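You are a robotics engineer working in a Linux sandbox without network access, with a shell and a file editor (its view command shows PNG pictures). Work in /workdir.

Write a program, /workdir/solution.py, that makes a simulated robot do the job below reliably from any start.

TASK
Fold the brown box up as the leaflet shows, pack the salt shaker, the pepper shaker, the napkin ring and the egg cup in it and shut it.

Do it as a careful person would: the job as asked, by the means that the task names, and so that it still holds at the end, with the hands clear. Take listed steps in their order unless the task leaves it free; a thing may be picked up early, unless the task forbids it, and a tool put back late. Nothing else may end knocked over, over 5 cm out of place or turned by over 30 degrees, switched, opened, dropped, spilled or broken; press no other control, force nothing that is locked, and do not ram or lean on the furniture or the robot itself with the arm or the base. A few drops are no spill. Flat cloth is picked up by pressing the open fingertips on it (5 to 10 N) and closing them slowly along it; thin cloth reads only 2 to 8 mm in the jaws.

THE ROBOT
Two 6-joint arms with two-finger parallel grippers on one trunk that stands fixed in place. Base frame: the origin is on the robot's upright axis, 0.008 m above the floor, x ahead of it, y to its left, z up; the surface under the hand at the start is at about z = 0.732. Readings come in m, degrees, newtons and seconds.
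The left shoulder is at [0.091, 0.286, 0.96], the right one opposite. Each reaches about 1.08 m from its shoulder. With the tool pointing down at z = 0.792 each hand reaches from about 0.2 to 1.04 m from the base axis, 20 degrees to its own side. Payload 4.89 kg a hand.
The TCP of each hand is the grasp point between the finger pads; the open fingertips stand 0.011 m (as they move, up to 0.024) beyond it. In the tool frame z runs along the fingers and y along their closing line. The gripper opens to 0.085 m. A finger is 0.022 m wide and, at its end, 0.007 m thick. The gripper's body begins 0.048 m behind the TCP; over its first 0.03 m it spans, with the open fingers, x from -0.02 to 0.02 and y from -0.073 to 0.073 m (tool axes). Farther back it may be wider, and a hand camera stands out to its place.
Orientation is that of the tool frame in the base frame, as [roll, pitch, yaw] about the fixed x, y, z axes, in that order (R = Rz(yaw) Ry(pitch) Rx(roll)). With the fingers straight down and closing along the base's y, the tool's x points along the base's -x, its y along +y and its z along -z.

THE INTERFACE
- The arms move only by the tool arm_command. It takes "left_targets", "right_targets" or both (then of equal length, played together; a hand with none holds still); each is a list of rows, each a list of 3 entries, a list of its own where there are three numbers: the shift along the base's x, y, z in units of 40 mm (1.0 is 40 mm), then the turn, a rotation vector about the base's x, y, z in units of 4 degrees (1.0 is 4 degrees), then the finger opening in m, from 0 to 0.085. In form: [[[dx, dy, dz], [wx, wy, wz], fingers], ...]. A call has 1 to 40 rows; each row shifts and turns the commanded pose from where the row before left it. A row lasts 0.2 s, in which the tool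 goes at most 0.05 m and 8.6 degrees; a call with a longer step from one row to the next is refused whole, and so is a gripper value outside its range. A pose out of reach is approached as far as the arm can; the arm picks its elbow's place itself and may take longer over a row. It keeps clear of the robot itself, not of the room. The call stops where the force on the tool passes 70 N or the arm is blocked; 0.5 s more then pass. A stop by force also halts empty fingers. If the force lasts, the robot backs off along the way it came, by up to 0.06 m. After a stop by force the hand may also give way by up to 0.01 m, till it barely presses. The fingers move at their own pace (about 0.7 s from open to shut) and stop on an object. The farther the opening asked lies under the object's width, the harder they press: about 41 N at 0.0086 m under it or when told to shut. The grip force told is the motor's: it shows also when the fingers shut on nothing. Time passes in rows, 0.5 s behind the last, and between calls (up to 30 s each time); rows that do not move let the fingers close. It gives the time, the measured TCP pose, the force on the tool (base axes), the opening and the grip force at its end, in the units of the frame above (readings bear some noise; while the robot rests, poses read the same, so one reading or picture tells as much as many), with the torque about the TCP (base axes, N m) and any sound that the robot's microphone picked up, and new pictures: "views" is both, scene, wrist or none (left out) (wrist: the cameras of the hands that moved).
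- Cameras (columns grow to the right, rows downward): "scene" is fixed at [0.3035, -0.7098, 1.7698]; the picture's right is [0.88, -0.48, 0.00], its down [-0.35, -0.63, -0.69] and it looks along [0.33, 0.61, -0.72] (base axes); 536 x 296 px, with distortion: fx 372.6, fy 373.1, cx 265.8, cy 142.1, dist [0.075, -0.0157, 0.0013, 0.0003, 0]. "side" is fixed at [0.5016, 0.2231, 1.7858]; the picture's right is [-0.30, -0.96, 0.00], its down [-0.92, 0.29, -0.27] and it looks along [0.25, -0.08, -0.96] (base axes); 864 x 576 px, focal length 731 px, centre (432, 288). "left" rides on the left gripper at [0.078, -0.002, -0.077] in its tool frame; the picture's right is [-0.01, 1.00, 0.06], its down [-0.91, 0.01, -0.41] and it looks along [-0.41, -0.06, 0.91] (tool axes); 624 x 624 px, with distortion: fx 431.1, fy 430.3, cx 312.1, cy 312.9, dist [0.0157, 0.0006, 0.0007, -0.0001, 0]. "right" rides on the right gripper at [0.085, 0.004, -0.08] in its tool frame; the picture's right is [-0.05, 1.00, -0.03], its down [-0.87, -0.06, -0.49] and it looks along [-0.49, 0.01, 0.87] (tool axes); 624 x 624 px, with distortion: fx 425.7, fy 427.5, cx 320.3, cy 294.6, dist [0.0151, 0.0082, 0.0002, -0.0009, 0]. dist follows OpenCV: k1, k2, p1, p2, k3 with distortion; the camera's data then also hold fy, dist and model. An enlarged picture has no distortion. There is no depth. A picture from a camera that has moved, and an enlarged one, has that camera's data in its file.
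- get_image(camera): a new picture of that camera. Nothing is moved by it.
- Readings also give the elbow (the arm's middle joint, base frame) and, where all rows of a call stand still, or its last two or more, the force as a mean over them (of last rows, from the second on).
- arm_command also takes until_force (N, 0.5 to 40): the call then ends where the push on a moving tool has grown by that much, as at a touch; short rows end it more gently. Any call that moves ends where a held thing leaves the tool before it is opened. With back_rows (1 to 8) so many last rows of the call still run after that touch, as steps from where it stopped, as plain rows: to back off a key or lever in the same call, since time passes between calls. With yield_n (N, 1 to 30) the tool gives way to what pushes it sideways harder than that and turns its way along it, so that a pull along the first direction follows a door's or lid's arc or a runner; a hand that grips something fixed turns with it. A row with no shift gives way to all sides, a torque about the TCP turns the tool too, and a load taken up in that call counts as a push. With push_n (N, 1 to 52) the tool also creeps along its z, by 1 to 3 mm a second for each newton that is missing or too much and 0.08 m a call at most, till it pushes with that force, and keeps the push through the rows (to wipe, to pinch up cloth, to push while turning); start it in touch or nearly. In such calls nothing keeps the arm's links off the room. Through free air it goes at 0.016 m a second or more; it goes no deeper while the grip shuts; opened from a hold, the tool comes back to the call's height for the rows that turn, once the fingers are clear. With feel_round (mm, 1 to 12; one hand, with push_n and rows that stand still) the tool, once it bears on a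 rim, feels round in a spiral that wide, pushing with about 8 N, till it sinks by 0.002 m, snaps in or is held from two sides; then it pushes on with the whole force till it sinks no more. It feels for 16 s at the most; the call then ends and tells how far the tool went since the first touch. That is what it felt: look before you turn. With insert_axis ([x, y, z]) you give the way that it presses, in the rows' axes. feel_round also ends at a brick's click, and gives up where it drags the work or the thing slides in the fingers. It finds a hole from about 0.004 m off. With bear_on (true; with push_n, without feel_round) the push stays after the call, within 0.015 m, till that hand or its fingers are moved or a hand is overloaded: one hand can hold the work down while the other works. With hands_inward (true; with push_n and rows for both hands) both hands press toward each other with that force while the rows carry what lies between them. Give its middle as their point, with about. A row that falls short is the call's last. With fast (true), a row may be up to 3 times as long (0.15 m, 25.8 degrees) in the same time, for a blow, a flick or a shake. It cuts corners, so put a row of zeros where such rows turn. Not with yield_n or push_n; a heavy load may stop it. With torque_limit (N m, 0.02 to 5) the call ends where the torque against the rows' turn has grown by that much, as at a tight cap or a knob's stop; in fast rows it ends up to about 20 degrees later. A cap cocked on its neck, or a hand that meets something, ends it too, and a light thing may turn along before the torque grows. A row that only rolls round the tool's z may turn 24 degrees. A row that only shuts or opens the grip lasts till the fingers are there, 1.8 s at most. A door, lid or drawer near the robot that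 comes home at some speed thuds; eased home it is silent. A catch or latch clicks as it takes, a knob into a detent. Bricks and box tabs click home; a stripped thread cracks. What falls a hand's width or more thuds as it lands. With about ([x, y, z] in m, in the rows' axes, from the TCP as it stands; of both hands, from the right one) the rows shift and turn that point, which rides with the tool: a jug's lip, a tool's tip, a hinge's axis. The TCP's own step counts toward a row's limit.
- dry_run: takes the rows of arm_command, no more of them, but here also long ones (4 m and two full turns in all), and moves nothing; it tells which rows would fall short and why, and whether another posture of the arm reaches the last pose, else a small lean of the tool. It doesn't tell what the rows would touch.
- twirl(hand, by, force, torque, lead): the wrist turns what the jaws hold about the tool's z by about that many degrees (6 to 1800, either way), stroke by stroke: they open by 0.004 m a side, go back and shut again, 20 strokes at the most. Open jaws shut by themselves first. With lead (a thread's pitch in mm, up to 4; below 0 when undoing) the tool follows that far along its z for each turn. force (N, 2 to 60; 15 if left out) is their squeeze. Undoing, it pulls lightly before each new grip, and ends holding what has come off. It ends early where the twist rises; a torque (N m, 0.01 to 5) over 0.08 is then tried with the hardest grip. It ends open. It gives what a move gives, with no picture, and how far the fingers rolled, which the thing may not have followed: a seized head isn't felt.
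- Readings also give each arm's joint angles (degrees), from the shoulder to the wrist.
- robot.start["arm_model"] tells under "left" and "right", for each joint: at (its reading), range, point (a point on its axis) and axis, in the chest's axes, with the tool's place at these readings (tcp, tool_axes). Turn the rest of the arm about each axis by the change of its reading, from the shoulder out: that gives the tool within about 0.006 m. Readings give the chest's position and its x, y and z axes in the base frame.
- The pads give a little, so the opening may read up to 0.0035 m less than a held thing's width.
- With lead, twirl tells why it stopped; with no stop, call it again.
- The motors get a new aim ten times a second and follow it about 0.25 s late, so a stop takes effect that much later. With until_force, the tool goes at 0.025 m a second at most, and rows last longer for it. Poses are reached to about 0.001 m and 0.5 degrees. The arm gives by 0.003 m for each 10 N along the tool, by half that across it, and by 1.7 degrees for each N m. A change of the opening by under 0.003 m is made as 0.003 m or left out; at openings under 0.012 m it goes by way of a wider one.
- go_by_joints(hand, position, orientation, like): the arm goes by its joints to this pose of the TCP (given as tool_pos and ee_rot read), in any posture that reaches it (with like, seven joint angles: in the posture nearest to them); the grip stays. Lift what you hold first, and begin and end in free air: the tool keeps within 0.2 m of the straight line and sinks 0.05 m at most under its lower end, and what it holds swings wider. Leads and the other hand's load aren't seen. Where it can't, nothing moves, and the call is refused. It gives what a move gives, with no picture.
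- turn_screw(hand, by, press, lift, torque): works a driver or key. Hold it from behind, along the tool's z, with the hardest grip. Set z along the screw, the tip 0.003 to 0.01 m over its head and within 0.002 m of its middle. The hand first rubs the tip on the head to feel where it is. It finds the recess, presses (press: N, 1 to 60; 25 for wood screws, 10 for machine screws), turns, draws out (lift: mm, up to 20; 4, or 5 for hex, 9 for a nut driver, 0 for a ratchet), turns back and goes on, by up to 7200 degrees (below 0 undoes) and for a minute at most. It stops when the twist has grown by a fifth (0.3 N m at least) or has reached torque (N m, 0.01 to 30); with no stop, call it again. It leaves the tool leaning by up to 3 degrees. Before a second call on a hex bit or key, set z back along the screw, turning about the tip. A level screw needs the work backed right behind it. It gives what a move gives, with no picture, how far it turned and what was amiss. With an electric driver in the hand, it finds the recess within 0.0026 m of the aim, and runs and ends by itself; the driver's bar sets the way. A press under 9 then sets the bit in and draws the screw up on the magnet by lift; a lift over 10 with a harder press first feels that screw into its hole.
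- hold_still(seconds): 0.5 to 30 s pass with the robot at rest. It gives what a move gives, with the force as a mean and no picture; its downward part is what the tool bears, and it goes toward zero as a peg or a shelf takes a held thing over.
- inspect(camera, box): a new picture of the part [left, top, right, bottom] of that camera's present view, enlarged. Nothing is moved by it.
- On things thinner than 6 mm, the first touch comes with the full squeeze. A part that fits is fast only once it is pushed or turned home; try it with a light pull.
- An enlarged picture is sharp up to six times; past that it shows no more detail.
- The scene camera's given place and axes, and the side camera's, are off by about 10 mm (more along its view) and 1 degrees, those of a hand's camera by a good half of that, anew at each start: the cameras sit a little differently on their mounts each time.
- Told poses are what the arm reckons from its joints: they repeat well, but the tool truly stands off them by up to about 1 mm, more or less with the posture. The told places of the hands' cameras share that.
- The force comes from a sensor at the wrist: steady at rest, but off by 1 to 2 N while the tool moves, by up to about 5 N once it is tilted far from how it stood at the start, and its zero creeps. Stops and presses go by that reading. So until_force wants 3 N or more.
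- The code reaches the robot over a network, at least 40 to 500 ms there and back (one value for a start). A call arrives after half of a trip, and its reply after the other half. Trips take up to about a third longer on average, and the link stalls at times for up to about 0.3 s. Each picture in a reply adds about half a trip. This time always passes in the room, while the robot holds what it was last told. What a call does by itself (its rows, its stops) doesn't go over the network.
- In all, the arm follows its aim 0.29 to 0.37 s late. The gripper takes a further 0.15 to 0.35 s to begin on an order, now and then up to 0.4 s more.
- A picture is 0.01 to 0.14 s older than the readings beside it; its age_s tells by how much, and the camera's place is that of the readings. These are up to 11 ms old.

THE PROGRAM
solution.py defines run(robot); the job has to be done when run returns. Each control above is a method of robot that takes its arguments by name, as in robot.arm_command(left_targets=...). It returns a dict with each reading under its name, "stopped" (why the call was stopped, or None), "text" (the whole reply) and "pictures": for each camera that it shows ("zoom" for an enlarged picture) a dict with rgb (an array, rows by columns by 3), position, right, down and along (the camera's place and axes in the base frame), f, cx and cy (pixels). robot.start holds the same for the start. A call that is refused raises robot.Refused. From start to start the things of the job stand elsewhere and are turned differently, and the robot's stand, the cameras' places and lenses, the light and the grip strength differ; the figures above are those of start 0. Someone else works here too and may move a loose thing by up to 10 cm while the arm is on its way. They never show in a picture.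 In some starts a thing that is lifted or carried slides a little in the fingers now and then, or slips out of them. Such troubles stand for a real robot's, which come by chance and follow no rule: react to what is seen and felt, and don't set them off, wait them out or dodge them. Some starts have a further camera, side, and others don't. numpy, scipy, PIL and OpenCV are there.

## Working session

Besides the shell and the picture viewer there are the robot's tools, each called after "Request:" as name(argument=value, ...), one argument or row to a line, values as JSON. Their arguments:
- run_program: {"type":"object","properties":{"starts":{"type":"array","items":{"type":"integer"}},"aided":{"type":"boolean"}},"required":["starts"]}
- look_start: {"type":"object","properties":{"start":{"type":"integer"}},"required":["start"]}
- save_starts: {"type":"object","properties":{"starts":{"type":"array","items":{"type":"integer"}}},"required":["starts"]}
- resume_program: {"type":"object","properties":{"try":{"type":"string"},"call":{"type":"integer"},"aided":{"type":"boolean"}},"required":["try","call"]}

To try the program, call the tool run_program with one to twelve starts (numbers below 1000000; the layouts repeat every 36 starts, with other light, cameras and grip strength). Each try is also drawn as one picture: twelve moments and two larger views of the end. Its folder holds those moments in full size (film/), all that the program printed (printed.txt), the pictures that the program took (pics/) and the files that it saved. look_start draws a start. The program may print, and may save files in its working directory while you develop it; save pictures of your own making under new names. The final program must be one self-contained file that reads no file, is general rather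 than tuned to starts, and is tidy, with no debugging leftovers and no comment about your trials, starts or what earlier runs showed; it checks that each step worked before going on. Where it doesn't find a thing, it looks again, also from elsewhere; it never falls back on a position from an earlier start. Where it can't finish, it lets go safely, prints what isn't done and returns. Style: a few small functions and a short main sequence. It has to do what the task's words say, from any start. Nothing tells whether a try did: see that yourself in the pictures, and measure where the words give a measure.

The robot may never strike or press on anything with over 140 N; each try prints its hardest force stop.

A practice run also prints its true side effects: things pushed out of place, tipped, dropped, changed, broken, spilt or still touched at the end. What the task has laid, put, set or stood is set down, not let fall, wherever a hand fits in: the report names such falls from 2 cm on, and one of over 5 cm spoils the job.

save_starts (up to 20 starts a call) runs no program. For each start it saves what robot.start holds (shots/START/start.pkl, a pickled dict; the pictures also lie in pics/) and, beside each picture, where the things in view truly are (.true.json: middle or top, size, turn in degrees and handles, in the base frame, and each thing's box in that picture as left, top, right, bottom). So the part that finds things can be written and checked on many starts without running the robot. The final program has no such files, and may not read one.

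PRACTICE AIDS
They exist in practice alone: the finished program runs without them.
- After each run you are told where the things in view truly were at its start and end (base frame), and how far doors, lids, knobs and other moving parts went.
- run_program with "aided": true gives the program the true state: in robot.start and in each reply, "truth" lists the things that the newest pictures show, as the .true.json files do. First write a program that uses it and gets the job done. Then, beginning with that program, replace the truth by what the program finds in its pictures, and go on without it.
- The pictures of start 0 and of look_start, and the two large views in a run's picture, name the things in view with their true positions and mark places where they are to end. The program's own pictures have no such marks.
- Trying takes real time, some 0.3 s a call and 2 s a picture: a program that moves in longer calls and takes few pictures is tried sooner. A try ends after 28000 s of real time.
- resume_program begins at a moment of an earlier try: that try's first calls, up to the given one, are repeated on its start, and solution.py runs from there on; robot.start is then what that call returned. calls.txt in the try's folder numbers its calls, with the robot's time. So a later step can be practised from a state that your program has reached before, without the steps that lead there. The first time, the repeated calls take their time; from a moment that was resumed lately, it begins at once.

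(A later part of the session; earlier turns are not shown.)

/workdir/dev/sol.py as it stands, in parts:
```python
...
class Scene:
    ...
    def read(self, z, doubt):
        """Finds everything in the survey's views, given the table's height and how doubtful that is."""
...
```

```bash
cd /workdir; for d in runs/047_*; do echo "$d: $(cat $d/printed.txt | tr '\n' ' ' | cut -c1-250)"; done; ls runs/047_start20037 runs/047_start20037/film; sed -n 1,6p runs/047_start20037/calls.txt | cut -c1-200; sed -n 330,345p runs/047_start20037/calls.txt | cut -c1-200; cat dev/un.py
```

```text
runs/047_start20016: 
runs/047_start20019: 
runs/047_start20022: 
runs/047_start20025: 
runs/047_start20028: 
runs/047_start20031: 
runs/047_start20034: 
runs/047_start20037: 
runs/047_start20040: 
runs/047_start20043: 
runs/047_start20046: 
runs/047_start20049: 
runs/047_start20037:
calls.txt
film
film.png
pics
printed.txt
solution.py

runs/047_start20037/film:
00_0s.png
01_41s.png
02_72s.png
03_124s.png
04_158s.png
05_225s.png
06_283s.png
07_404s.png
08_502s.png
09_695s.png
10_819s.png
11_948s.png
1 0.1 s get_image
2 0.4 s get_image
3 3.6 s arm_command
4 3.8 s get_image
5 4.0 s get_image
6 7.6 s arm_command
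330 725.9 s arm_command
331 727.5 s arm_command
332 734.1 s arm_command
333 734.3 s get_image
334 734.6 s get_image
335 740.4 s arm_command
336 742.0 s arm_command
337 743.6 s arm_command
338 746.3 s arm_command
339 748.7 s arm_command
340 752.2 s arm_command
341 752.3 s get_image
342 752.6 s get_image
343 756.2 s arm_command
344 758.4 s arm_command
345 760.8 s arm_command
# views of an unaided run (no replies.pkl)
from off import *
import json
class U:
    def __init__(s,f):
        s.f=f; C=[int(l.split()[0]) for l in open(f'../runs/{f}/calls.txt') if 'get_image' in l]
        P=sorted(p for p in glob.glob(f'../runs/{f}/pics/*.png') if '/000_' not in p); s.P=dict(zip(C,P)); s.C=C
        st={h+k:v for h in('left','right') for k,v in(('_tool_pos',[0,0,0]),('_ee_rot',[0,0,0]),('_width',.085))}
        s.rig=Rig(types.SimpleNamespace(start=st)); s.rel={}
        for c in C[:2]:
            h,p,A,x=s.pic(s.P[c]); sd=1 if h=='left' else -1; s.rel[h]=(A.T@(vec(420,190*sd,1120)-x),A.T@hand(180))
        sc=s.sc=Scene.__new__(Scene); sc.views=[s.view(f'../runs/{f}/pics/000_{h}.png') for h in('left','right')]+[s.view(c) for c in C[:8]]; sc.read(740,10)
    def pic(s,f):
        p=json.load(open(f[:-3]+'json')); p['rgb']=cv2.imread(f)[...,::-1]
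        return f.split('_')[-1][:-4],p,np.array([p[k] for k in('right','down','along')]).T,np.array(p['position'])*1000
    def view(s,c,gap=85):
        h,p,A,x=s.pic(s.P.get(c,c)); v=View(getattr(s.rig,h),p); v.pose=Pose(x+A@s.rel[h][0],A@s.rel[h][1],gap); v.c=c; return v
def show(v,name):
    i=v.picture['rgb'][...,::-1].copy(); m=v.thing_mask(name); i[m>0]=(255,0,255); cv2.putText(i,str(v.c)[-12:],(10,40),0,1.3,(0,0,255),3); return i
```

View /workdir/runs/047_start20037/film.png

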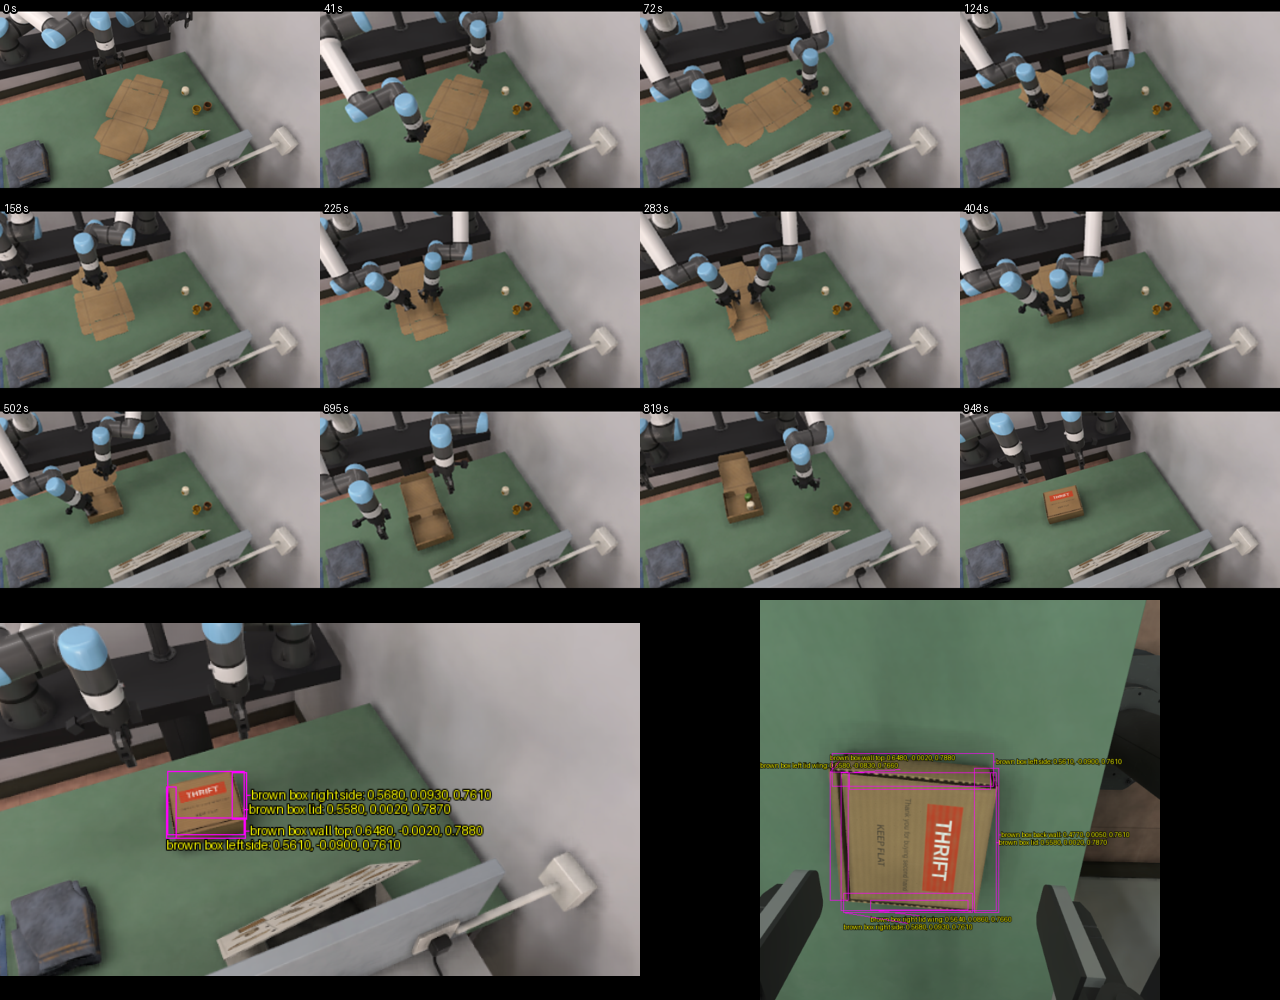

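```bash
cd /workdir; cat > dev/seq.py <<'E'
# compact call sequence of the packing part of unaided runs
import sys,glob,re
for d in sorted(glob.glob(f'/workdir/runs/{sys.argv[1]}*')):
    s=''.join({'get_image':'I','arm_command':'a','hold_still':'h'}.get(l.split()[3],'?') for l in open(d+'/calls.txt'))
    surveys=[m.start()+1 for m in re.finditer('aIIaIIaIIaII(aII)?',s)]
    single=[m.start()+2 for m in re.finditer('(?=aIa)',s)]
    print(d[-10:],len(s),'4-view looks at',surveys,'single looks',[c for c in single if c>len(s)-170 and c>270], open(d+'/printed.txt').read()[:150])
E
python dev/seq.py 047
```

```text
start20016 391 4-view looks at [3, 46] single looks [299, 301, 318, 320, 337, 339, 356, 358] 
start20019 389 4-view looks at [3, 46] single looks [297, 299, 316, 318, 335, 337, 354, 356] 
start20022 408 4-view looks at [3, 67] single looks [316, 318, 335, 337, 354, 356, 373, 375] 
start20025 385 4-view looks at [3, 46] single looks [293, 295, 312, 314, 331, 333, 350, 352] 
start20028 399 4-view looks at [3, 56] single looks [307, 309, 326, 328, 345, 347, 364, 366] 
start20031 387 4-view looks at [3, 46] single looks [295, 297, 314, 316, 333, 335, 352, 354] 
start20034 393 4-view looks at [3, 46] single looks [298, 300, 317, 319, 336, 338, 358, 360] 
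start20037 431 4-view looks at [3, 76] single looks [327, 329, 346, 348, 358, 360, 377, 379, 396, 398] 
start20040 388 4-view looks at [3, 46] single looks [296, 298, 315, 317, 334, 336, 353, 355] 
start20043 388 4-view looks at [3, 46] single looks [296, 298, 315, 317, 334, 336, 353, 355] 
start20046 397 4-view looks at [3, 56] single looks [305, 307, 324, 326, 343, 345, 362, 364] 
start20049 389 4-view looks at [3, 47] single looks [297, 299, 316, 318, 335, 337, 354, 356] 
```

Request:
run_program(
  starts=[30025,30028,30031,30034,30037,30040,30043,30046,30049,30052,30055,30058],
)

```text
start 30025: the program ran to its end; ended at 885 s after 419 calls; force stops 0; side effects: none; picture: runs/048_start30025/film.png
truly, at the start (base frame, m): brown box middle [0.673, 0.01, 0.736], turned 130.0 degrees; salt shaker middle [0.765, 0.23, 0.754], turned 123.0 degrees; brown box inside top [0.671, 0.009, 0.738], turned 130.0 degrees; pepper shaker middle [0.846, 0.255, 0.754], turned -15.0 degrees; napkin ring middle [0.725, 0.351, 0.749], turned -90.0 degrees; egg cup middle [0.679, 0.278, 0.754], turned -44.0 degrees; brown box back wall middle [0.586, -0.062, 0.736], turned to -0.0 degrees (shut 90.0, open 0.0); brown box lid middle [0.502, -0.131, 0.736], turned to 0.0 degrees (shut 90.0, open 0.0); brown box left lid wing middle [0.569, -0.216, 0.736], turned to 0.0 degrees (shut 90.0, open 0.0); brown box left back ear middle [0.662, -0.152, 0.736], turned to 0.0 degrees (shut 90.0, open 0.0); brown box right lid wing middle [0.431, -0.05, 0.736], turned to 0.0 degrees (shut 90.0, open 0.0); brown box right back ear middle [0.511, 0.029, 0.736], turned to 0.0 degrees (shut 90.0, open 0.0); brown box lid flap middle [0.423, -0.197, 0.736],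 turned to 0.0 degrees (shut 90.0, open 0.0); brown box left side middle [0.748, -0.081, 0.736], turned to 0.0 degrees (shut 90.0, open 0.0); brown box right side middle [0.597, 0.101, 0.736], turned to 0.0 degrees (shut 90.0, open 0.0); brown box front wall middle [0.76, 0.083, 0.736], turned to -0.0 degrees (shut 90.0, open 0.0)
truly, at the end (base frame, m): brown box middle [0.556, -0.018, 0.736], turned 87.0 degrees; salt shaker middle [0.575, -0.056, 0.757], turned 163.0 degrees; brown box inside top [0.555, -0.018, 0.738], turned 87.0 degrees; pepper shaker middle [0.58, 0.015, 0.757], turned -1.0 degrees; napkin ring middle [0.516, 0.018, 0.752], turned -53.0 degrees; egg cup middle [0.515, -0.053, 0.757], turned -44.0 degrees; brown box left lid wing middle [0.548, -0.103, 0.769], turned to 94.5 degrees (shut 90.0, open 0.0); brown box right lid wing middle [0.557, 0.066, 0.769], turned to 96.3 degrees (shut 90.0, open 0.0); brown box left side middle [0.551, -0.11, 0.763], turned to 89.3 degrees (shut 90.0, open 0.0); brown box right side middle [0.562, 0.073, 0.763], turned to 90.1 degrees (shut 90.0, open 0.0); brown box right back ear middle [0.477, 0.048, 0.763], turned to 89.5 degrees (shut 90.0, open 0.0); brown box lid middle [0.549, -0.018, 0.789], turned to 92.5 degrees (shut 90.0, open 0.0); brown box left back ear middle [0.469, -0.076, 0.763], turned to 89.7 degrees (shut 90.0, open 0.0); brown box back wall middle [0.469, -0.013, 0.763], turned to 87.6 degrees (shut 90.0, open 0.0); brown box left front ear middle [0.636, -0.086, 0.763], turned to 89.6 degrees (shut 90.0, open 0.0); brown box wall top middle [0.64, -0.023, 0.79], turned to 78.7 degrees (shut 90.0, open 0.0)
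truly, parts that move: brown box back wall turns from 90 (shut) to 0 (open) degrees: -0 at the start, -1.4 to 90.5 on the way, 87.6 at the end; brown box lid turns from 90 (shut) to 0 (open) degrees: 0 at the start, -1.7 to 92.5 on the way, 92.5 at the end; brown box left lid wing turns from 90 (shut) to 0 (open) degrees: 0 at the start, 0 to 159.5 on the way, 94.5 at the end; brown box left back ear turns from 90 (shut) to 0 (open) degrees: 0 at the start, -29.6 to 147.1 on the way, 89.7 at the end; brown box right lid wing turns from 90 (shut) to 0 (open) degrees: 0 at the start, 0 to 162.1 on the way, 96.3 at the end; brown box right back ear turns from 90 (shut) to 0 (open) degrees: 0 at the start, -40.8 to 144.7 on the way, 89.5 at the end; brown box lid flap turns from 90 (shut) to 0 (open) degrees: 0 at the start, 0 to 100.9 on the way, 87.3 at the end; brown box left side turns from 90 (shut) to 0 (open) degrees: 0 at the start, 0 to 147.2 on the way, 89.3 at the end

start 30028: the program ran to its end; ended at 762 s after 379 calls; force stops 0; side effects: none; picture: runs/048_start30028/film.png
truly, at the start (base frame, m): brown box middle [0.668, 0.071, 0.74], turned 90.0 degrees; salt shaker middle [0.599, 0.45, 0.759], turned 166.0 degrees; brown box inside top [0.666, 0.071, 0.741], turned 90.0 degrees; pepper shaker middle [0.599, 0.342, 0.759], turned -15.0 degrees; napkin ring middle [0.729, 0.277, 0.752], turned -40.0 degrees; egg cup middle [0.785, 0.341, 0.758], turned 59.0 degrees; brown box left back ear middle [0.555, -0.047, 0.74], turned to 0.0 degrees (shut 90.0, open 0.0); brown box left side middle [0.667, -0.047, 0.74], turned to 0.0 degrees (shut 90.0, open 0.0); brown box left lid wing middle [0.443, -0.036, 0.74], turned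 to 0.0 degrees (shut 90.0, open 0.0); brown box right lid wing middle [0.443, 0.179, 0.74], turned to 0.0 degrees (shut 90.0, open 0.0); brown box back wall middle [0.554, 0.071, 0.74], turned to -0.0 degrees (shut 90.0, open 0.0); brown box right back ear middle [0.556, 0.189, 0.74], turned to 0.0 degrees (shut 90.0, open 0.0); brown box lid middle [0.446, 0.072, 0.74], turned to 0.0 degrees (shut 90.0, open 0.0); brown box left front ear middle [0.78, -0.047, 0.74], turned to -0.0 degrees (shut 90.0, open 0.0); brown box right side middle [0.668, 0.189, 0.74], turned to 0.0 degrees (shut 90.0, open 0.0); brown box lid flap middle [0.343, 0.072, 0.74], turned to 0.0 degrees (shut 90.0, open 0.0)
truly, at the end (base frame, m): brown box middle [0.573, 0.003, 0.74], turned 87.0 degrees; salt shaker middle [0.535, 0.04, 0.762], turned -159.0 degrees; brown box inside top [0.571, 0.003, 0.741], turned 87.0 degrees; pepper shaker middle [0.591, -0.033, 0.762], turned 26.0 degrees; napkin ring middle [0.596, 0.038, 0.755], turned -88.0 degrees; egg cup middle [0.531, -0.03, 0.761], turned 89.0 degrees; brown box left lid wing middle [0.564, -0.081, 0.771], turned to 95.4 degrees (shut 90.0, open 0.0); brown box right lid wing middle [0.573, 0.089, 0.771], turned to 95.1 degrees (shut 90.0, open 0.0); brown box left side middle [0.568, -0.088, 0.767], turned to 89.4 degrees (shut 90.0, open 0.0); brown box right side middle [0.578, 0.095, 0.767], turned to 90.0 degrees (shut 90.0, open 0.0); brown box right back ear middle [0.493, 0.07, 0.767], turned to 89.5 degrees (shut 90.0, open 0.0); brown box lid middle [0.566, 0.004, 0.792], turned to 93.0 degrees (shut 90.0, open 0.0); brown box left back ear middle [0.486, -0.055, 0.767], turned to 89.7 degrees (shut 90.0, open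 0.0); brown box back wall middle [0.485, 0.008, 0.767], turned to 87.7 degrees (shut 90.0, open 0.0); brown box left front ear middle [0.653, -0.063, 0.767], turned to 89.6 degrees (shut 90.0, open 0.0); brown box wall top middle [0.656, -0.001, 0.794], turned to 79.0 degrees (shut 90.0, open 0.0)
truly, parts that move: brown box left back ear turns from 90 (shut) to 0 (open) degrees: 0 at the start, -41.9 to 147.1 on the way, 89.7 at the end; brown box left side turns from 90 (shut) to 0 (open) degrees: 0 at the start, 0 to 150.1 on the way, 89.4 at the end; brown box left lid wing turns from 90 (shut) to 0 (open) degrees: 0 at the start, 0 to 161 on the way, 95.4 at the end; brown box right lid wing turns from 90 (shut) to 0 (open) degrees: 0 at the start, 0 to 159.9 on the way, 95.1 at the end; brown box back wall turns from 90 (shut) to 0 (open) degrees: -0 at the start, -1 to 90.5 on the way, 87.7 at the end; brown box right back ear turns from 90 (shut) to 0 (open) degrees: 0 at the start, -32.2 to 146.4 on the way, 89.5 at the end; brown box lid turns from 90 (shut) to 0 (open) degrees: 0 at the start, -1.7 to 93 on the way, 93 at the end; brown box left front ear turns from 90 (shut) to 0 (open) degrees: -0 at the start, -42 to 143.7 on the way, 89.6 at the end

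start 30031: the program ran to its end; ended at 874 s after 400 calls; force stops 0; side effects: none; picture: runs/048_start30031/film.png
truly, at the start (base frame, m): brown box middle [0.784, -0.114, 0.741], turned 159.0 degrees; salt shaker middle [0.598, 0.16, 0.758], turned 77.0 degrees; brown box inside top [0.784, -0.115, 0.742], turned 159.0 degrees; pepper shaker middle [0.787, 0.12, 0.758], turned -67.0 degrees; napkin ring middle [0.738, 0.335, 0.753], turned 117.0 degrees; egg cup middle [0.782, 0.286, 0.759], turned 126.0 degrees; brown box right back ear middle [0.634, -0.177, 0.741], turned to 0.0 degrees (shut 90.0, open 0.0); brown box right lid wing middle [0.604, -0.286, 0.741], turned to 0.0 degrees (shut 90.0, open 0.0); brown box right side middle [0.674, -0.072, 0.741], turned to 0.0 degrees (shut 90.0, open 0.0); brown box back wall middle [0.744, -0.22, 0.741], turned to -0.0 degrees (shut 90.0, open 0.0); brown box lid middle [0.706, -0.321, 0.741], turned to 0.0 degrees (shut 90.0, open 0.0); brown box lid flap middle [0.67, -0.418, 0.741], turned to 0.0 degrees (shut 90.0, open 0.0); brown box right front ear middle [0.714, 0.033, 0.741], turned to -0.0 degrees (shut 90.0, open 0.0); brown box left back ear middle [0.855, -0.261, 0.741], turned to 0.0 degrees (shut 90.0, open 0.0); brown box left lid wing middle [0.806, -0.362, 0.741], turned to 0.0 degrees (shut 90.0, open 0.0); brown box front wall middle [0.824, -0.008, 0.741], turned to -0.0 degrees (shut 90.0, open 0.0)
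truly, at the end (base frame, m): brown box middle [0.554, -0.037, 0.741], turned 88.0 degrees; salt shaker middle [0.575, -0.071, 0.761], turned 116.0 degrees; brown box inside top [0.552, -0.037, 0.742], turned 88.0 degrees; pepper shaker middle [0.578, -0.001, 0.761], turned -29.0 degrees; napkin ring middle [0.508, -0.078, 0.756], turned -173.0 degrees; egg cup middle [0.516, 0.001, 0.762], turned 167.0 degrees; brown box left lid wing middle [0.546, -0.121, 0.772], turned to 95.9 degrees (shut 90.0, open 0.0); brown box right lid wing middle [0.553, 0.049, 0.772], turned to 95.0 degrees (shut 90.0, open 0.0); brown box left side middle [0.55, -0.128, 0.767], turned to 89.5 degrees (shut 90.0, open 0.0); brown box right side middle [0.558, 0.055, 0.767], turned to 89.8 degrees (shut 90.0, open 0.0); brown box lid middle [0.547, -0.036, 0.792], turned to 93.4 degrees (shut 90.0, open 0.0); brown box right back ear middle [0.473, 0.029, 0.767], turned to 89.5 degrees (shut 90.0, open 0.0); brown box left back ear middle [0.468, -0.096, 0.767], turned to 89.6 degrees (shut 90.0, open 0.0); brown box wall top middle [0.637, -0.04, 0.794], turned to 79.3 degrees (shut 90.0, open 0.0); brown box left front ear middle [0.635, -0.102, 0.767], turned to 89.6 degrees (shut 90.0, open 0.0); brown box back wall middle [0.466, -0.033, 0.767], turned to 87.7 degrees (shut 90.0, open 0.0)
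truly, parts that move: brown box right back ear turns from 90 (shut) to 0 (open) degrees: 0 at the start, -44.7 to 145.9 on the way, 89.5 at the end; brown box right lid wing turns from 90 (shut) to 0 (open) degrees: 0 at the start, 0 to 159.4 on the way, 95 at the end; brown box right side turns from 90 (shut) to 0 (open) degrees: 0 at the start, 0 to 150.8 on the way, 89.8 at the end; brown box back wall turns from 90 (shut) to 0 (open) degrees: -0 at the start, -0.6 to 90.5 on the way, 87.7 at the end; brown box lid turns from 90 (shut) to 0 (open) degrees: 0 at the start, -1.8 to 93.4 on the way, 93.4 at the end; brown box lid flap turns from 90 (shut) to 0 (open) degrees: 0 at the start, 0 to 100.5 on the way, 86.4 at the end; brown box right front ear turns from 90 (shut) to 0 (open) degrees: -0 at the start, -44.7 to 144.5 on the way, 89.6 at the end; brown box left back ear turns from 90 (shut) to 0 (open) degrees: 0 at the start, -39 to 145.5 on the way, 89.6 at the end

start 30034: the program ran to its end; ended at 890 s after 376 calls; force stops 0; side effects: none; picture: runs/048_start30034/film.png
truly, at the start (base frame, m): brown box middle [0.663, 0.088, 0.738], turned 66.0 degrees; salt shaker middle [0.807, 0.335, 0.758], turned -12.0 degrees; brown box inside top [0.661, 0.089, 0.74], turned 66.0 degrees; pepper shaker middle [1.06, 0.265, 0.758], turned -127.0 degrees; napkin ring middle [0.75, 0.354, 0.751], turned 154.0 degrees; egg cup middle [0.629, 0.345, 0.756], turned 65.0 degrees; brown box left side middle [0.615, -0.019, 0.738], turned to 0.0 degrees (shut 90.0, open 0.0); brown box left back ear middle [0.512, 0.026, 0.738], turned to 0.0 degrees (shut 90.0, open 0.0); brown box right lid wing middle [0.501, 0.278, 0.738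], turned to 0.0 degrees (shut 90.0, open 0.0); brown box left front ear middle [0.717, -0.065, 0.738], turned to -0.0 degrees (shut 90.0, open 0.0); brown box back wall middle [0.559, 0.135, 0.738], turned to -0.0 degrees (shut 90.0, open 0.0); brown box lid flap middle [0.366, 0.221, 0.738], turned to -0.0 degrees (shut 90.0, open 0.0); brown box left lid wing middle [0.414, 0.082, 0.738], turned to 0.0 degrees (shut 90.0, open 0.0); brown box lid middle [0.46, 0.178, 0.738], turned to -0.0 degrees (shut 90.0, open 0.0); brown box front wall middle [0.766, 0.042, 0.738], turned to -0.0 degrees (shut 90.0, open 0.0); brown box wall top middle [0.793, 0.03, 0.738], turned to -0.0 degrees (shut 90.0, open 0.0)
truly, at the end (base frame, m): brown box middle [0.571, 0.011, 0.738], turned 87.0 degrees; salt shaker middle [0.591, -0.024, 0.761], turned -62.0 degrees; brown box inside top [0.57, 0.011, 0.74], turned 87.0 degrees; pepper shaker middle [0.534, 0.048, 0.761], turned 58.0 degrees; napkin ring middle [0.594, 0.047, 0.754], turned 103.0 degrees; egg cup middle [0.532, -0.021, 0.759], turned 66.0 degrees; brown box left lid wing middle [0.563, -0.074, 0.769], turned to 95.2 degrees (shut 90.0, open 0.0); brown box right lid wing middle [0.572, 0.096, 0.769], turned to 95.7 degrees (shut 90.0, open 0.0); brown box left side middle [0.567, -0.081, 0.765], turned to 89.5 degrees (shut 90.0, open 0.0); brown box right side middle [0.576, 0.102, 0.765], turned to 89.9 degrees (shut 90.0, open 0.0); brown box lid middle [0.564, 0.011, 0.79], turned to 93.4 degrees (shut 90.0, open 0.0); brown box right back ear middle [0.491, 0.077, 0.765], turned to 89.5 degrees (shut 90.0, open 0.0); brown box left back ear middle [0.485, -0.047, 0.765], turned to 89.7 degrees (shut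 90.0, open 0.0); brown box left front ear middle [0.652, -0.055, 0.765], turned to 89.6 degrees (shut 90.0, open 0.0); brown box wall top middle [0.655, 0.007, 0.792], turned to 79.2 degrees (shut 90.0, open 0.0); brown box back wall middle [0.484, 0.015, 0.765], turned to 87.7 degrees (shut 90.0, open 0.0)
truly, parts that move: brown box left side turns from 90 (shut) to 0 (open) degrees: 0 at the start, 0 to 150.4 on the way, 89.5 at the end; brown box left back ear turns from 90 (shut) to 0 (open) degrees: 0 at the start, -43 to 145 on the way, 89.7 at the end; brown box right lid wing turns from 90 (shut) to 0 (open) degrees: 0 at the start, 0 to 160.9 on the way, 95.7 at the end; brown box left front ear turns from 90 (shut) to 0 (open) degrees: -0 at the start, -43 to 144.6 on the way, 89.6 at the end; brown box back wall turns from 90 (shut) to 0 (open) degrees: -0 at the start, -0.9 to 90.5 on the way, 87.7 at the end; brown box lid flap turns from 90 (shut) to 0 (open) degrees: -0 at the start, -0 to 100.3 on the way, 86.4 at the end; brown box left lid wing turns from 90 (shut) to 0 (open) degrees: 0 at the start, 0 to 160.6 on the way, 95.2 at the end; brown box lid turns from 90 (shut) to 0 (open) degrees: -0 at the start, -1.8 to 93.4 on the way, 93.4 at the end

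start 30037: the program ran to its end; ended at 927 s after 398 calls; force stops 0; side effects: none; picture: runs/048_start30037/film.png
truly, at the start (base frame, m): brown box middle [0.786, 0.041, 0.734], turned 158.0 degrees; salt shaker middle [0.996, 0.148, 0.752], turned 99.0 degrees; brown box inside top [0.786, 0.039, 0.736], turned 158.0 degrees; pepper shaker middle [0.973, 0.218, 0.752], turned 127.0 degrees; napkin ring middle [0.854, 0.272, 0.747], turned 132.0 degrees; egg cup middle [0.707, 0.286, 0.752], turned -170.0 degrees; brown box right lid wing middle [0.603, -0.128, 0.734], turned to 0.0 degrees (shut 90.0, open 0.0); brown box right back ear middle [0.635, -0.02, 0.734], turned to 0.0 degrees (shut 90.0, open 0.0); brown box lid middle [0.704, -0.165, 0.734], turned to 0.0 degrees (shut 90.0, open 0.0); brown box back wall middle [0.744, -0.064, 0.734], turned to -0.0 degrees (shut 90.0, open 0.0); brown box lid flap middle [0.665, -0.261, 0.734], turned to 0.0 degrees (shut 90.0, open 0.0); brown box right side middle [0.677, 0.085, 0.734], turned to 0.0 degrees (shut 90.0, open 0.0); brown box right front ear middle [0.719, 0.189, 0.734], turned to -0.0 degrees (shut 90.0, open 0.0); brown box left lid wing middle [0.802, -0.208, 0.734], turned to 0.0 degrees (shut 90.0, open 0.0); brown box left back ear middle [0.854, -0.108, 0.734], turned to 0.0 degrees (shut 90.0, open 0.0)
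truly, at the end (base frame, m): brown box middle [0.591, -0.023, 0.734], turned 87.0 degrees; salt shaker middle [0.611, -0.057, 0.755], turned 85.0 degrees; brown box inside top [0.59, -0.023, 0.736], turned 87.0 degrees; pepper shaker middle [0.615, 0.011, 0.755], turned 139.0 degrees; napkin ring middle [0.548, -0.059, 0.75], turned -109.0 degrees; egg cup middle [0.554, 0.015, 0.755], turned -135.0 degrees; brown box left lid wing middle [0.583, -0.108, 0.765], turned to 95.5 degrees (shut 90.0, open 0.0); brown box right lid wing middle [0.591, 0.062, 0.766], turned to 96.2 degrees (shut 90.0, open 0.0); brown box left side middle [0.587, -0.115, 0.761], turned to 89.4 degrees (shut 90.0, open 0.0); brown box right side middle [0.596, 0.068, 0.761], turned to 89.9 degrees (shut 90.0, open 0.0); brown box right back ear middle [0.511, 0.043, 0.761], turned to 89.5 degrees (shut 90.0, open 0.0); brown box lid middle [0.584, -0.023, 0.786], turned to 93.2 degrees (shut 90.0, open 0.0); brown box left back ear middle [0.505, -0.082, 0.761], turned to 89.7 degrees (shut 90.0, open 0.0); brown box back wall middle [0.504, -0.019, 0.761], turned to 87.7 degrees (shut 90.0, open 0.0); brown box left front ear middle [0.672, -0.089, 0.761], turned to 89.6 degrees (shut 90.0, open 0.0); brown box wall top middle [0.675, -0.027, 0.788], turned to 78.7 degrees (shut 90.0, open 0.0)
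truly, parts that move: brown box right lid wing turns from 90 (shut) to 0 (open) degrees: 0 at the start, 0 to 161.8 on the way, 96.2 at the end; brown box right back ear turns from 90 (shut) to 0 (open) degrees: 0 at the start, -37.8 to 147.3 on the way, 89.5 at the end; brown box lid turns from 90 (shut) to 0 (open) degrees: 0 at the start, -1.9 to 93.2 on the way, 93.2 at the end; brown box back wall turns from 90 (shut) to 0 (open) degrees: -0 at the start, -0.9 to 90.5 on the way, 87.7 at the end; brown box lid flap turns from 90 (shut) to 0 (open) degrees: 0 at the start, 0 to 101.4 on the way, 86.6 at the end; brown box right side turns from 90 (shut) to 0 (open) degrees: 0 at the start, 0 to 149.1 on the way, 89.9 at the end; brown box right front ear turns from 90 (shut) to 0 (open) degrees: -0 at the start, -37.9 to 143.2 on the way, 89.6 at the end; brown box left lid wing turns from 90 (shut) to 0 (open) degrees: 0 at the start, 0 to 161.1 on the way, 95.5 at the end

start 30040: the program ran to its end; ended at 1001 s after 412 calls; force stops 0; side effects: none; picture: runs/048_start30040/film.png
truly, at the start (base frame, m): brown box middle [0.674, 0.189, 0.735], turned 142.0 degrees; salt shaker middle [0.802, 0.468, 0.753], turned -133.0 degrees; brown box inside top [0.673, 0.188, 0.736], turned 142.0 degrees; pepper shaker middle [0.596, 0.425, 0.753], turned 32.0 degrees; napkin ring middle [0.733, 0.443, 0.746], turned 51.0 degrees; egg cup middle [0.904, 0.419, 0.751], turned 176.0 degrees; brown box lid middle [0.537, 0.015, 0.735], turned to 0.0 degrees (shut 90.0, open 0.0); brown box left lid wing middle [0.619, -0.054, 0.735], turned to 0.0 degrees (shut 90.0, open 0.0); brown box lid flap middle [0.473, -0.066, 0.735], turned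 to 0.0 degrees (shut 90.0, open 0.0); brown box back wall middle [0.604, 0.1, 0.735], turned to -0.0 degrees (shut 90.0, open 0.0); brown box left back ear middle [0.697, 0.028, 0.735], turned to 0.0 degrees (shut 90.0, open 0.0); brown box right lid wing middle [0.45, 0.079, 0.735], turned to 0.0 degrees (shut 90.0, open 0.0); brown box right back ear middle [0.511, 0.174, 0.735], turned to 0.0 degrees (shut 90.0, open 0.0); brown box left side middle [0.767, 0.116, 0.735], turned to 0.0 degrees (shut 90.0, open 0.0); brown box right side middle [0.581, 0.262, 0.735], turned to 0.0 degrees (shut 90.0, open 0.0); brown box right front ear middle [0.651, 0.351, 0.735], turned to -0.0 degrees (shut 90.0, open 0.0)
truly, at the end (base frame, m): brown box middle [0.576, 0.001, 0.735], turned 88.0 degrees; salt shaker middle [0.599, 0.035, 0.756], turned -133.0 degrees; brown box inside top [0.574, 0.001, 0.736], turned 88.0 degrees; pepper shaker middle [0.597, -0.036, 0.756], turned 43.0 degrees; napkin ring middle [0.533, -0.035, 0.749], turned 166.0 degrees; egg cup middle [0.539, 0.036, 0.754], turned -118.0 degrees; brown box left lid wing middle [0.568, -0.084, 0.766], turned to 95.5 degrees (shut 90.0, open 0.0); brown box right lid wing middle [0.576, 0.086, 0.766], turned to 95.9 degrees (shut 90.0, open 0.0); brown box left side middle [0.572, -0.091, 0.761], turned to 89.4 degrees (shut 90.0, open 0.0); brown box right side middle [0.58, 0.092, 0.761], turned to 90.2 degrees (shut 90.0, open 0.0); brown box lid middle [0.569, 0.001, 0.787], turned to 93.1 degrees (shut 90.0, open 0.0); brown box right back ear middle [0.495, 0.066, 0.761], turned to 89.5 degrees (shut 90.0, open 0.0); brown box left back ear middle [0.49, -0.058, 0.762], turned to 89.6 degrees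 (shut 90.0, open 0.0); brown box wall top middle [0.659, -0.003, 0.788], turned to 79.9 degrees (shut 90.0, open 0.0); brown box left front ear middle [0.657, -0.065, 0.762], turned to 89.6 degrees (shut 90.0, open 0.0); brown box back wall middle [0.488, 0.004, 0.761], turned to 87.7 degrees (shut 90.0, open 0.0)
truly, parts that move: brown box lid turns from 90 (shut) to 0 (open) degrees: 0 at the start, -1.7 to 93.1 on the way, 93.1 at the end; brown box left lid wing turns from 90 (shut) to 0 (open) degrees: 0 at the start, 0 to 160.6 on the way, 95.5 at the end; brown box lid flap turns from 90 (shut) to 0 (open) degrees: 0 at the start, 0 to 101 on the way, 86.7 at the end; brown box back wall turns from 90 (shut) to 0 (open) degrees: -0 at the start, -1.6 to 90.5 on the way, 87.7 at the end; brown box left back ear turns from 90 (shut) to 0 (open) degrees: 0 at the start, -34.8 to 146.5 on the way, 89.6 at the end; brown box right lid wing turns from 90 (shut) to 0 (open) degrees: 0 at the start, 0 to 161 on the way, 95.9 at the end; brown box right back ear turns from 90 (shut) to 0 (open) degrees: 0 at the start, -35.8 to 145.2 on the way, 89.5 at the end; brown box left side turns from 90 (shut) to 0 (open) degrees: 0 at the start, 0 to 148.4 on the way, 89.4 at the end

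start 30043: the program ran to its end; ended at 862 s after 385 calls; force stops 0; side effects: none; picture: runs/048_start30043/film.png
truly, at the start (base frame, m): brown box middle [0.599, -0.004, 0.74], turned 143.0 degrees; salt shaker middle [0.892, 0.31, 0.757], turned -21.0 degrees; brown box inside top [0.598, -0.005, 0.741], turned 143.0 degrees; pepper shaker middle [0.777, 0.231, 0.757], turned 156.0 degrees; napkin ring middle [0.745, 0.431, 0.752], turned 55.0 degrees; egg cup middle [0.638, 0.286, 0.758], turned 11.0 degrees; brown box back wall middle [0.531, -0.094, 0.74], turned to -0.0 degrees (shut 90.0, open 0.0); brown box right back ear middle [0.437, -0.023, 0.74], turned to 0.0 degrees (shut 90.0, open 0.0); brown box left back ear middle [0.626, -0.164, 0.74], turned to 0.0 degrees (shut 90.0, open 0.0); brown box right side middle [0.504, 0.067, 0.74], turned to 0.0 degrees (shut 90.0, open 0.0); brown box left side middle [0.694, -0.074, 0.74], turned to 0.0 degrees (shut 90.0, open 0.0); brown box lid middle [0.467, -0.181, 0.74], turned to 0.0 degrees (shut 90.0, open 0.0); brown box front wall middle [0.667, 0.087, 0.74], turned to -0.0 degrees (shut 90.0, open 0.0); brown box right lid wing middle [0.378, -0.12, 0.74], turned to 0.0 degrees (shut 90.0, open 0.0); brown box left lid wing middle [0.551, -0.248, 0.74], turned to 0.0 degrees (shut 90.0, open 0.0); brown box wall top middle [0.684, 0.111, 0.74], turned to -0.0 degrees (shut 90.0, open 0.0)
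truly, at the end (base frame, m): brown box middle [0.568, 0.007, 0.74], turned 87.0 degrees; salt shaker middle [0.589, -0.027, 0.76], turned 19.0 degrees; brown box inside top [0.566, 0.007, 0.741], turned 87.0 degrees; pepper shaker middle [0.594, 0.043, 0.76], turned -165.0 degrees; napkin ring middle [0.531, 0.043, 0.755], turned 95.0 degrees; egg cup middle [0.526, -0.027, 0.761], turned 11.0 degrees; brown box left lid wing middle [0.559, -0.078, 0.771], turned to 96.2 degrees (shut 90.0, open 0.0); brown box right lid wing middle [0.568, 0.091, 0.771], turned to 96.4 degrees (shut 90.0, open 0.0); brown box left side middle [0.563, -0.085, 0.766], turned to 89.4 degrees (shut 90.0, open 0.0); brown box right side middle [0.573, 0.098, 0.766], turned to 90.4 degrees (shut 90.0, open 0.0); brown box lid middle [0.561, 0.007, 0.791], turned to 93.2 degrees (shut 90.0, open 0.0); brown box right back ear middle [0.488, 0.073, 0.766], turned to 89.5 degrees (shut 90.0, open 0.0); brown box left back ear middle [0.481, -0.051, 0.767], turned to 89.7 degrees (shut 90.0, open 0.0); brown box wall top middle [0.651, 0.002, 0.793], turned to 79.0 degrees (shut 90.0, open 0.0); brown box left front ear middle [0.648, -0.06, 0.767], turned to 89.6 degrees (shut 90.0, open 0.0); brown box back wall middle [0.48, 0.011, 0.766], turned to 87.7 degrees (shut 90.0, open 0.0)
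truly, parts that move: brown box back wall turns from 90 (shut) to 0 (open) degrees: -0 at the start, -1.2 to 90.5 on the way, 87.7 at the end; brown box right back ear turns from 90 (shut) to 0 (open) degrees: 0 at the start, -35 to 146.5 on the way, 89.5 at the end; brown box left back ear turns from 90 (shut) to 0 (open) degrees: 0 at the start, -41 to 146.6 on the way, 89.7 at the end; brown box right side turns from 90 (shut) to 0 (open) degrees: 0 at the start, 0 to 148.4 on the way, 90.4 at the end; brown box left side turns from 90 (shut) to 0 (open) degrees: 0 at the start, 0 to 149.9 on the way, 89.4 at the end; brown box lid turns from 90 (shut) to 0 (open) degrees: 0 at the start, -1.7 to 93.2 on the way, 93.2 at the end; brown box front wall turns from 90 (shut) to 0 (open) degrees: -0 at the start, -0 to 90.5 on the way, 89.6 at the end; brown box right lid wing turns from 90 (shut) to 0 (open) degrees: 0 at the start, 0 to 161.7 on the way, 96.4 at the end

start 30046: the program ran to its end; ended at 860 s after 387 calls; force stops 0; side effects: none; picture: runs/048_start30046/film.png
truly, at the start (base frame, m): brown box middle [0.591, 0.281, 0.744], turned 157.0 degrees; salt shaker middle [0.444, 0.62, 0.762], turned -40.0 degrees; brown box inside top [0.59, 0.279, 0.746], turned 157.0 degrees; pepper shaker middle [0.503, 0.52, 0.762], turned 110.0 degrees; napkin ring middle [0.66, 0.536, 0.758], turned -9.0 degrees; egg cup middle [0.748, 0.545, 0.763], turned -6.0 degrees; brown box left lid wing middle [0.6, 0.032, 0.744], turned to 0.0 degrees (shut 90.0, open 0.0); brown box lid middle [0.503, 0.078, 0.744], turned to 0.0 degrees (shut 90.0, open 0.0); brown box lid flap middle [0.462, -0.017, 0.744], turned to 0.0 degrees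 (shut 90.0, open 0.0); brown box left back ear middle [0.655, 0.131, 0.744], turned to 0.0 degrees (shut 90.0, open 0.0); brown box back wall middle [0.546, 0.177, 0.744], turned to -0.0 degrees (shut 90.0, open 0.0); brown box right lid wing middle [0.403, 0.117, 0.744], turned to 0.0 degrees (shut 90.0, open 0.0); brown box right back ear middle [0.438, 0.224, 0.744], turned to 0.0 degrees (shut 90.0, open 0.0); brown box left side middle [0.699, 0.234, 0.744], turned to 0.0 degrees (shut 90.0, open 0.0); brown box right front ear middle [0.528, 0.431, 0.744], turned to -0.0 degrees (shut 90.0, open 0.0); brown box right side middle [0.483, 0.328, 0.744], turned to 0.0 degrees (shut 90.0, open 0.0)
truly, at the end (base frame, m): brown box middle [0.568, 0.036, 0.744], turned 87.0 degrees; salt shaker middle [0.586, 0.001, 0.765], turned 1.0 degrees; brown box inside top [0.566, 0.037, 0.746], turned 87.0 degrees; pepper shaker middle [0.59, 0.069, 0.765], turned 149.0 degrees; napkin ring middle [0.524, 0.069, 0.761], turned 22.0 degrees; egg cup middle [0.524, 0.003, 0.766], turned -30.0 degrees; brown box left lid wing middle [0.559, -0.049, 0.776], turned to 94.6 degrees (shut 90.0, open 0.0); brown box right lid wing middle [0.569, 0.121, 0.776], turned to 96.2 degrees (shut 90.0, open 0.0); brown box left side middle [0.563, -0.055, 0.771], turned to 89.3 degrees (shut 90.0, open 0.0); brown box right side middle [0.573, 0.128, 0.771], turned to 89.9 degrees (shut 90.0, open 0.0); brown box right back ear middle [0.488, 0.103, 0.771], turned to 89.5 degrees (shut 90.0, open 0.0); brown box lid middle [0.561, 0.037, 0.797], turned to 92.6 degrees (shut 90.0, open 0.0); brown box left back ear middle [0.481, -0.021, 0.771], turned to 89.7 degrees (shut 90.0, open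 0.0); brown box back wall middle [0.48, 0.041, 0.771], turned to 87.6 degrees (shut 90.0, open 0.0); brown box wall top middle [0.651, 0.032, 0.798], turned to 79.2 degrees (shut 90.0, open 0.0); brown box left front ear middle [0.648, -0.03, 0.771], turned to 89.6 degrees (shut 90.0, open 0.0)
truly, parts that move: brown box left lid wing turns from 90 (shut) to 0 (open) degrees: 0 at the start, 0 to 159.3 on the way, 94.6 at the end; brown box lid turns from 90 (shut) to 0 (open) degrees: 0 at the start, -1.8 to 92.6 on the way, 92.6 at the end; brown box lid flap turns from 90 (shut) to 0 (open) degrees: 0 at the start, 0 to 101.2 on the way, 87.2 at the end; brown box left back ear turns from 90 (shut) to 0 (open) degrees: 0 at the start, -29.5 to 145.4 on the way, 89.7 at the end; brown box back wall turns from 90 (shut) to 0 (open) degrees: -0 at the start, -0.4 to 90.5 on the way, 87.6 at the end; brown box right lid wing turns from 90 (shut) to 0 (open) degrees: 0 at the start, 0 to 161.7 on the way, 96.2 at the end; brown box right back ear turns from 90 (shut) to 0 (open) degrees: 0 at the start, -40.7 to 145.6 on the way, 89.5 at the end; brown box left side turns from 90 (shut) to 0 (open) degrees: 0 at the start, 0 to 147.2 on the way, 89.3 at the end

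start 30049: the program ran to its end; ended at 888 s after 400 calls; force stops 0; side effects: none; picture: runs/048_start30049/film.png
truly, at the start (base frame, m): brown box middle [0.584, 0.183, 0.744], turned 177.0 degrees; salt shaker middle [0.762, 0.367, 0.761], turned -75.0 degrees; brown box inside top [0.583, 0.181, 0.746], turned 177.0 degrees; pepper shaker middle [0.711, 0.455, 0.761], turned -18.0 degrees; napkin ring middle [0.611, 0.504, 0.758], turned 100.0 degrees; egg cup middle [0.792, 0.431, 0.761], turned -175.0 degrees; brown box lid middle [0.571, -0.038, 0.744], turned to 0.0 degrees (shut 90.0, open 0.0); brown box right front ear middle [0.472, 0.302, 0.744], turned to -0.0 degrees (shut 90.0, open 0.0); brown box back wall middle [0.577, 0.07, 0.744], turned to -0.0 degrees (shut 90.0, open 0.0); brown box inner wall middle [0.593, 0.355, 0.744], turned to -0.0 degrees (shut 90.0, open 0.0); brown box right lid wing middle [0.463, -0.035, 0.744], turned to 0.0 degrees (shut 90.0, open 0.0); brown box wall top middle [0.592, 0.326, 0.744], turned to -0.0 degrees (shut 90.0, open 0.0); brown box left lid wing middle [0.678, -0.048, 0.744], turned to 0.0 degrees (shut 90.0, open 0.0); brown box lid flap middle [0.565, -0.141, 0.744], turned to 0.0 degrees (shut 90.0, open 0.0); brown box right back ear middle [0.459, 0.077, 0.744], turned to 0.0 degrees (shut 90.0, open 0.0); brown box front wall middle [0.59, 0.296, 0.744], turned to -0.0 degrees (shut 90.0, open 0.0)
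truly, at the end (base frame, m): brown box middle [0.567, 0.008, 0.744], turned 87.0 degrees; salt shaker middle [0.589, -0.026, 0.764], turned -61.0 degrees; brown box inside top [0.565, 0.008, 0.746], turned 87.0 degrees; pepper shaker middle [0.593, 0.043, 0.764], turned 22.0 degrees; napkin ring middle [0.524, -0.027, 0.761], turned -159.0 degrees; egg cup middle [0.531, 0.044, 0.764], turned -178.0 degrees; brown box left lid wing middle [0.558, -0.077, 0.776], turned to 96.1 degrees (shut 90.0, open 0.0); brown box right lid wing middle [0.567, 0.093, 0.776], turned to 96.0 degrees (shut 90.0, open 0.0); brown box left side middle [0.562, -0.084, 0.771], turned to 89.4 degrees (shut 90.0, open 0.0); brown box right side middle [0.571, 0.099, 0.771], turned to 90.3 degrees (shut 90.0, open 0.0); brown box right back ear middle [0.486, 0.074, 0.771], turned to 89.5 degrees (shut 90.0, open 0.0); brown box lid middle [0.56, 0.008, 0.796], turned to 93.2 degrees (shut 90.0, open 0.0); brown box left back ear middle [0.48, -0.05, 0.771], turned to 89.7 degrees (shut 90.0, open 0.0); brown box left front ear middle [0.647, -0.058, 0.771], turned to 89.6 degrees (shut 90.0, open 0.0); brown box wall top middle [0.65, 0.004, 0.798], turned to 78.9 degrees (shut 90.0, open 0.0); brown box back wall middle [0.479, 0.012, 0.771], turned to 87.7 degrees (shut 90.0, open 0.0)
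truly, parts that move: brown box lid turns from 90 (shut) to 0 (open) degrees: 0 at the start, -1.8 to 93.2 on the way, 93.2 at the end; brown box right front ear turns from 90 (shut) to 0 (open) degrees: -0 at the start, -46.5 to 144.2 on the way, 89.6 at the end; brown box back wall turns from 90 (shut) to 0 (open) degrees: -0 at the start, -1.2 to 90.5 on the way, 87.7 at the end; brown box inner wall turns from 90 (shut) to 0 (open) degrees: -0 at the start, -0 to 124.7 on the way, 100.2 at the end; brown box right lid wing turns from 90 (shut) to 0 (open) degrees: 0 at the start, 0 to 161.3 on the way, 96 at the end; brown box wall top turns from 90 (shut) to 0 (open) degrees: -0 at the start, -0 to 80.5 on the way, 78.9 at the end; brown box left lid wing turns from 90 (shut) to 0 (open) degrees: 0 at the start, 0 to 162.1 on the way, 96.1 at the end; brown box lid flap turns from 90 (shut) to 0 (open) degrees: 0 at the start, 0 to 101.9 on the way, 86.6 at the end

start 30052: the program ran to its end; ended at 842 s after 397 calls; force stops 0; side effects: none; picture: runs/048_start30052/film.png
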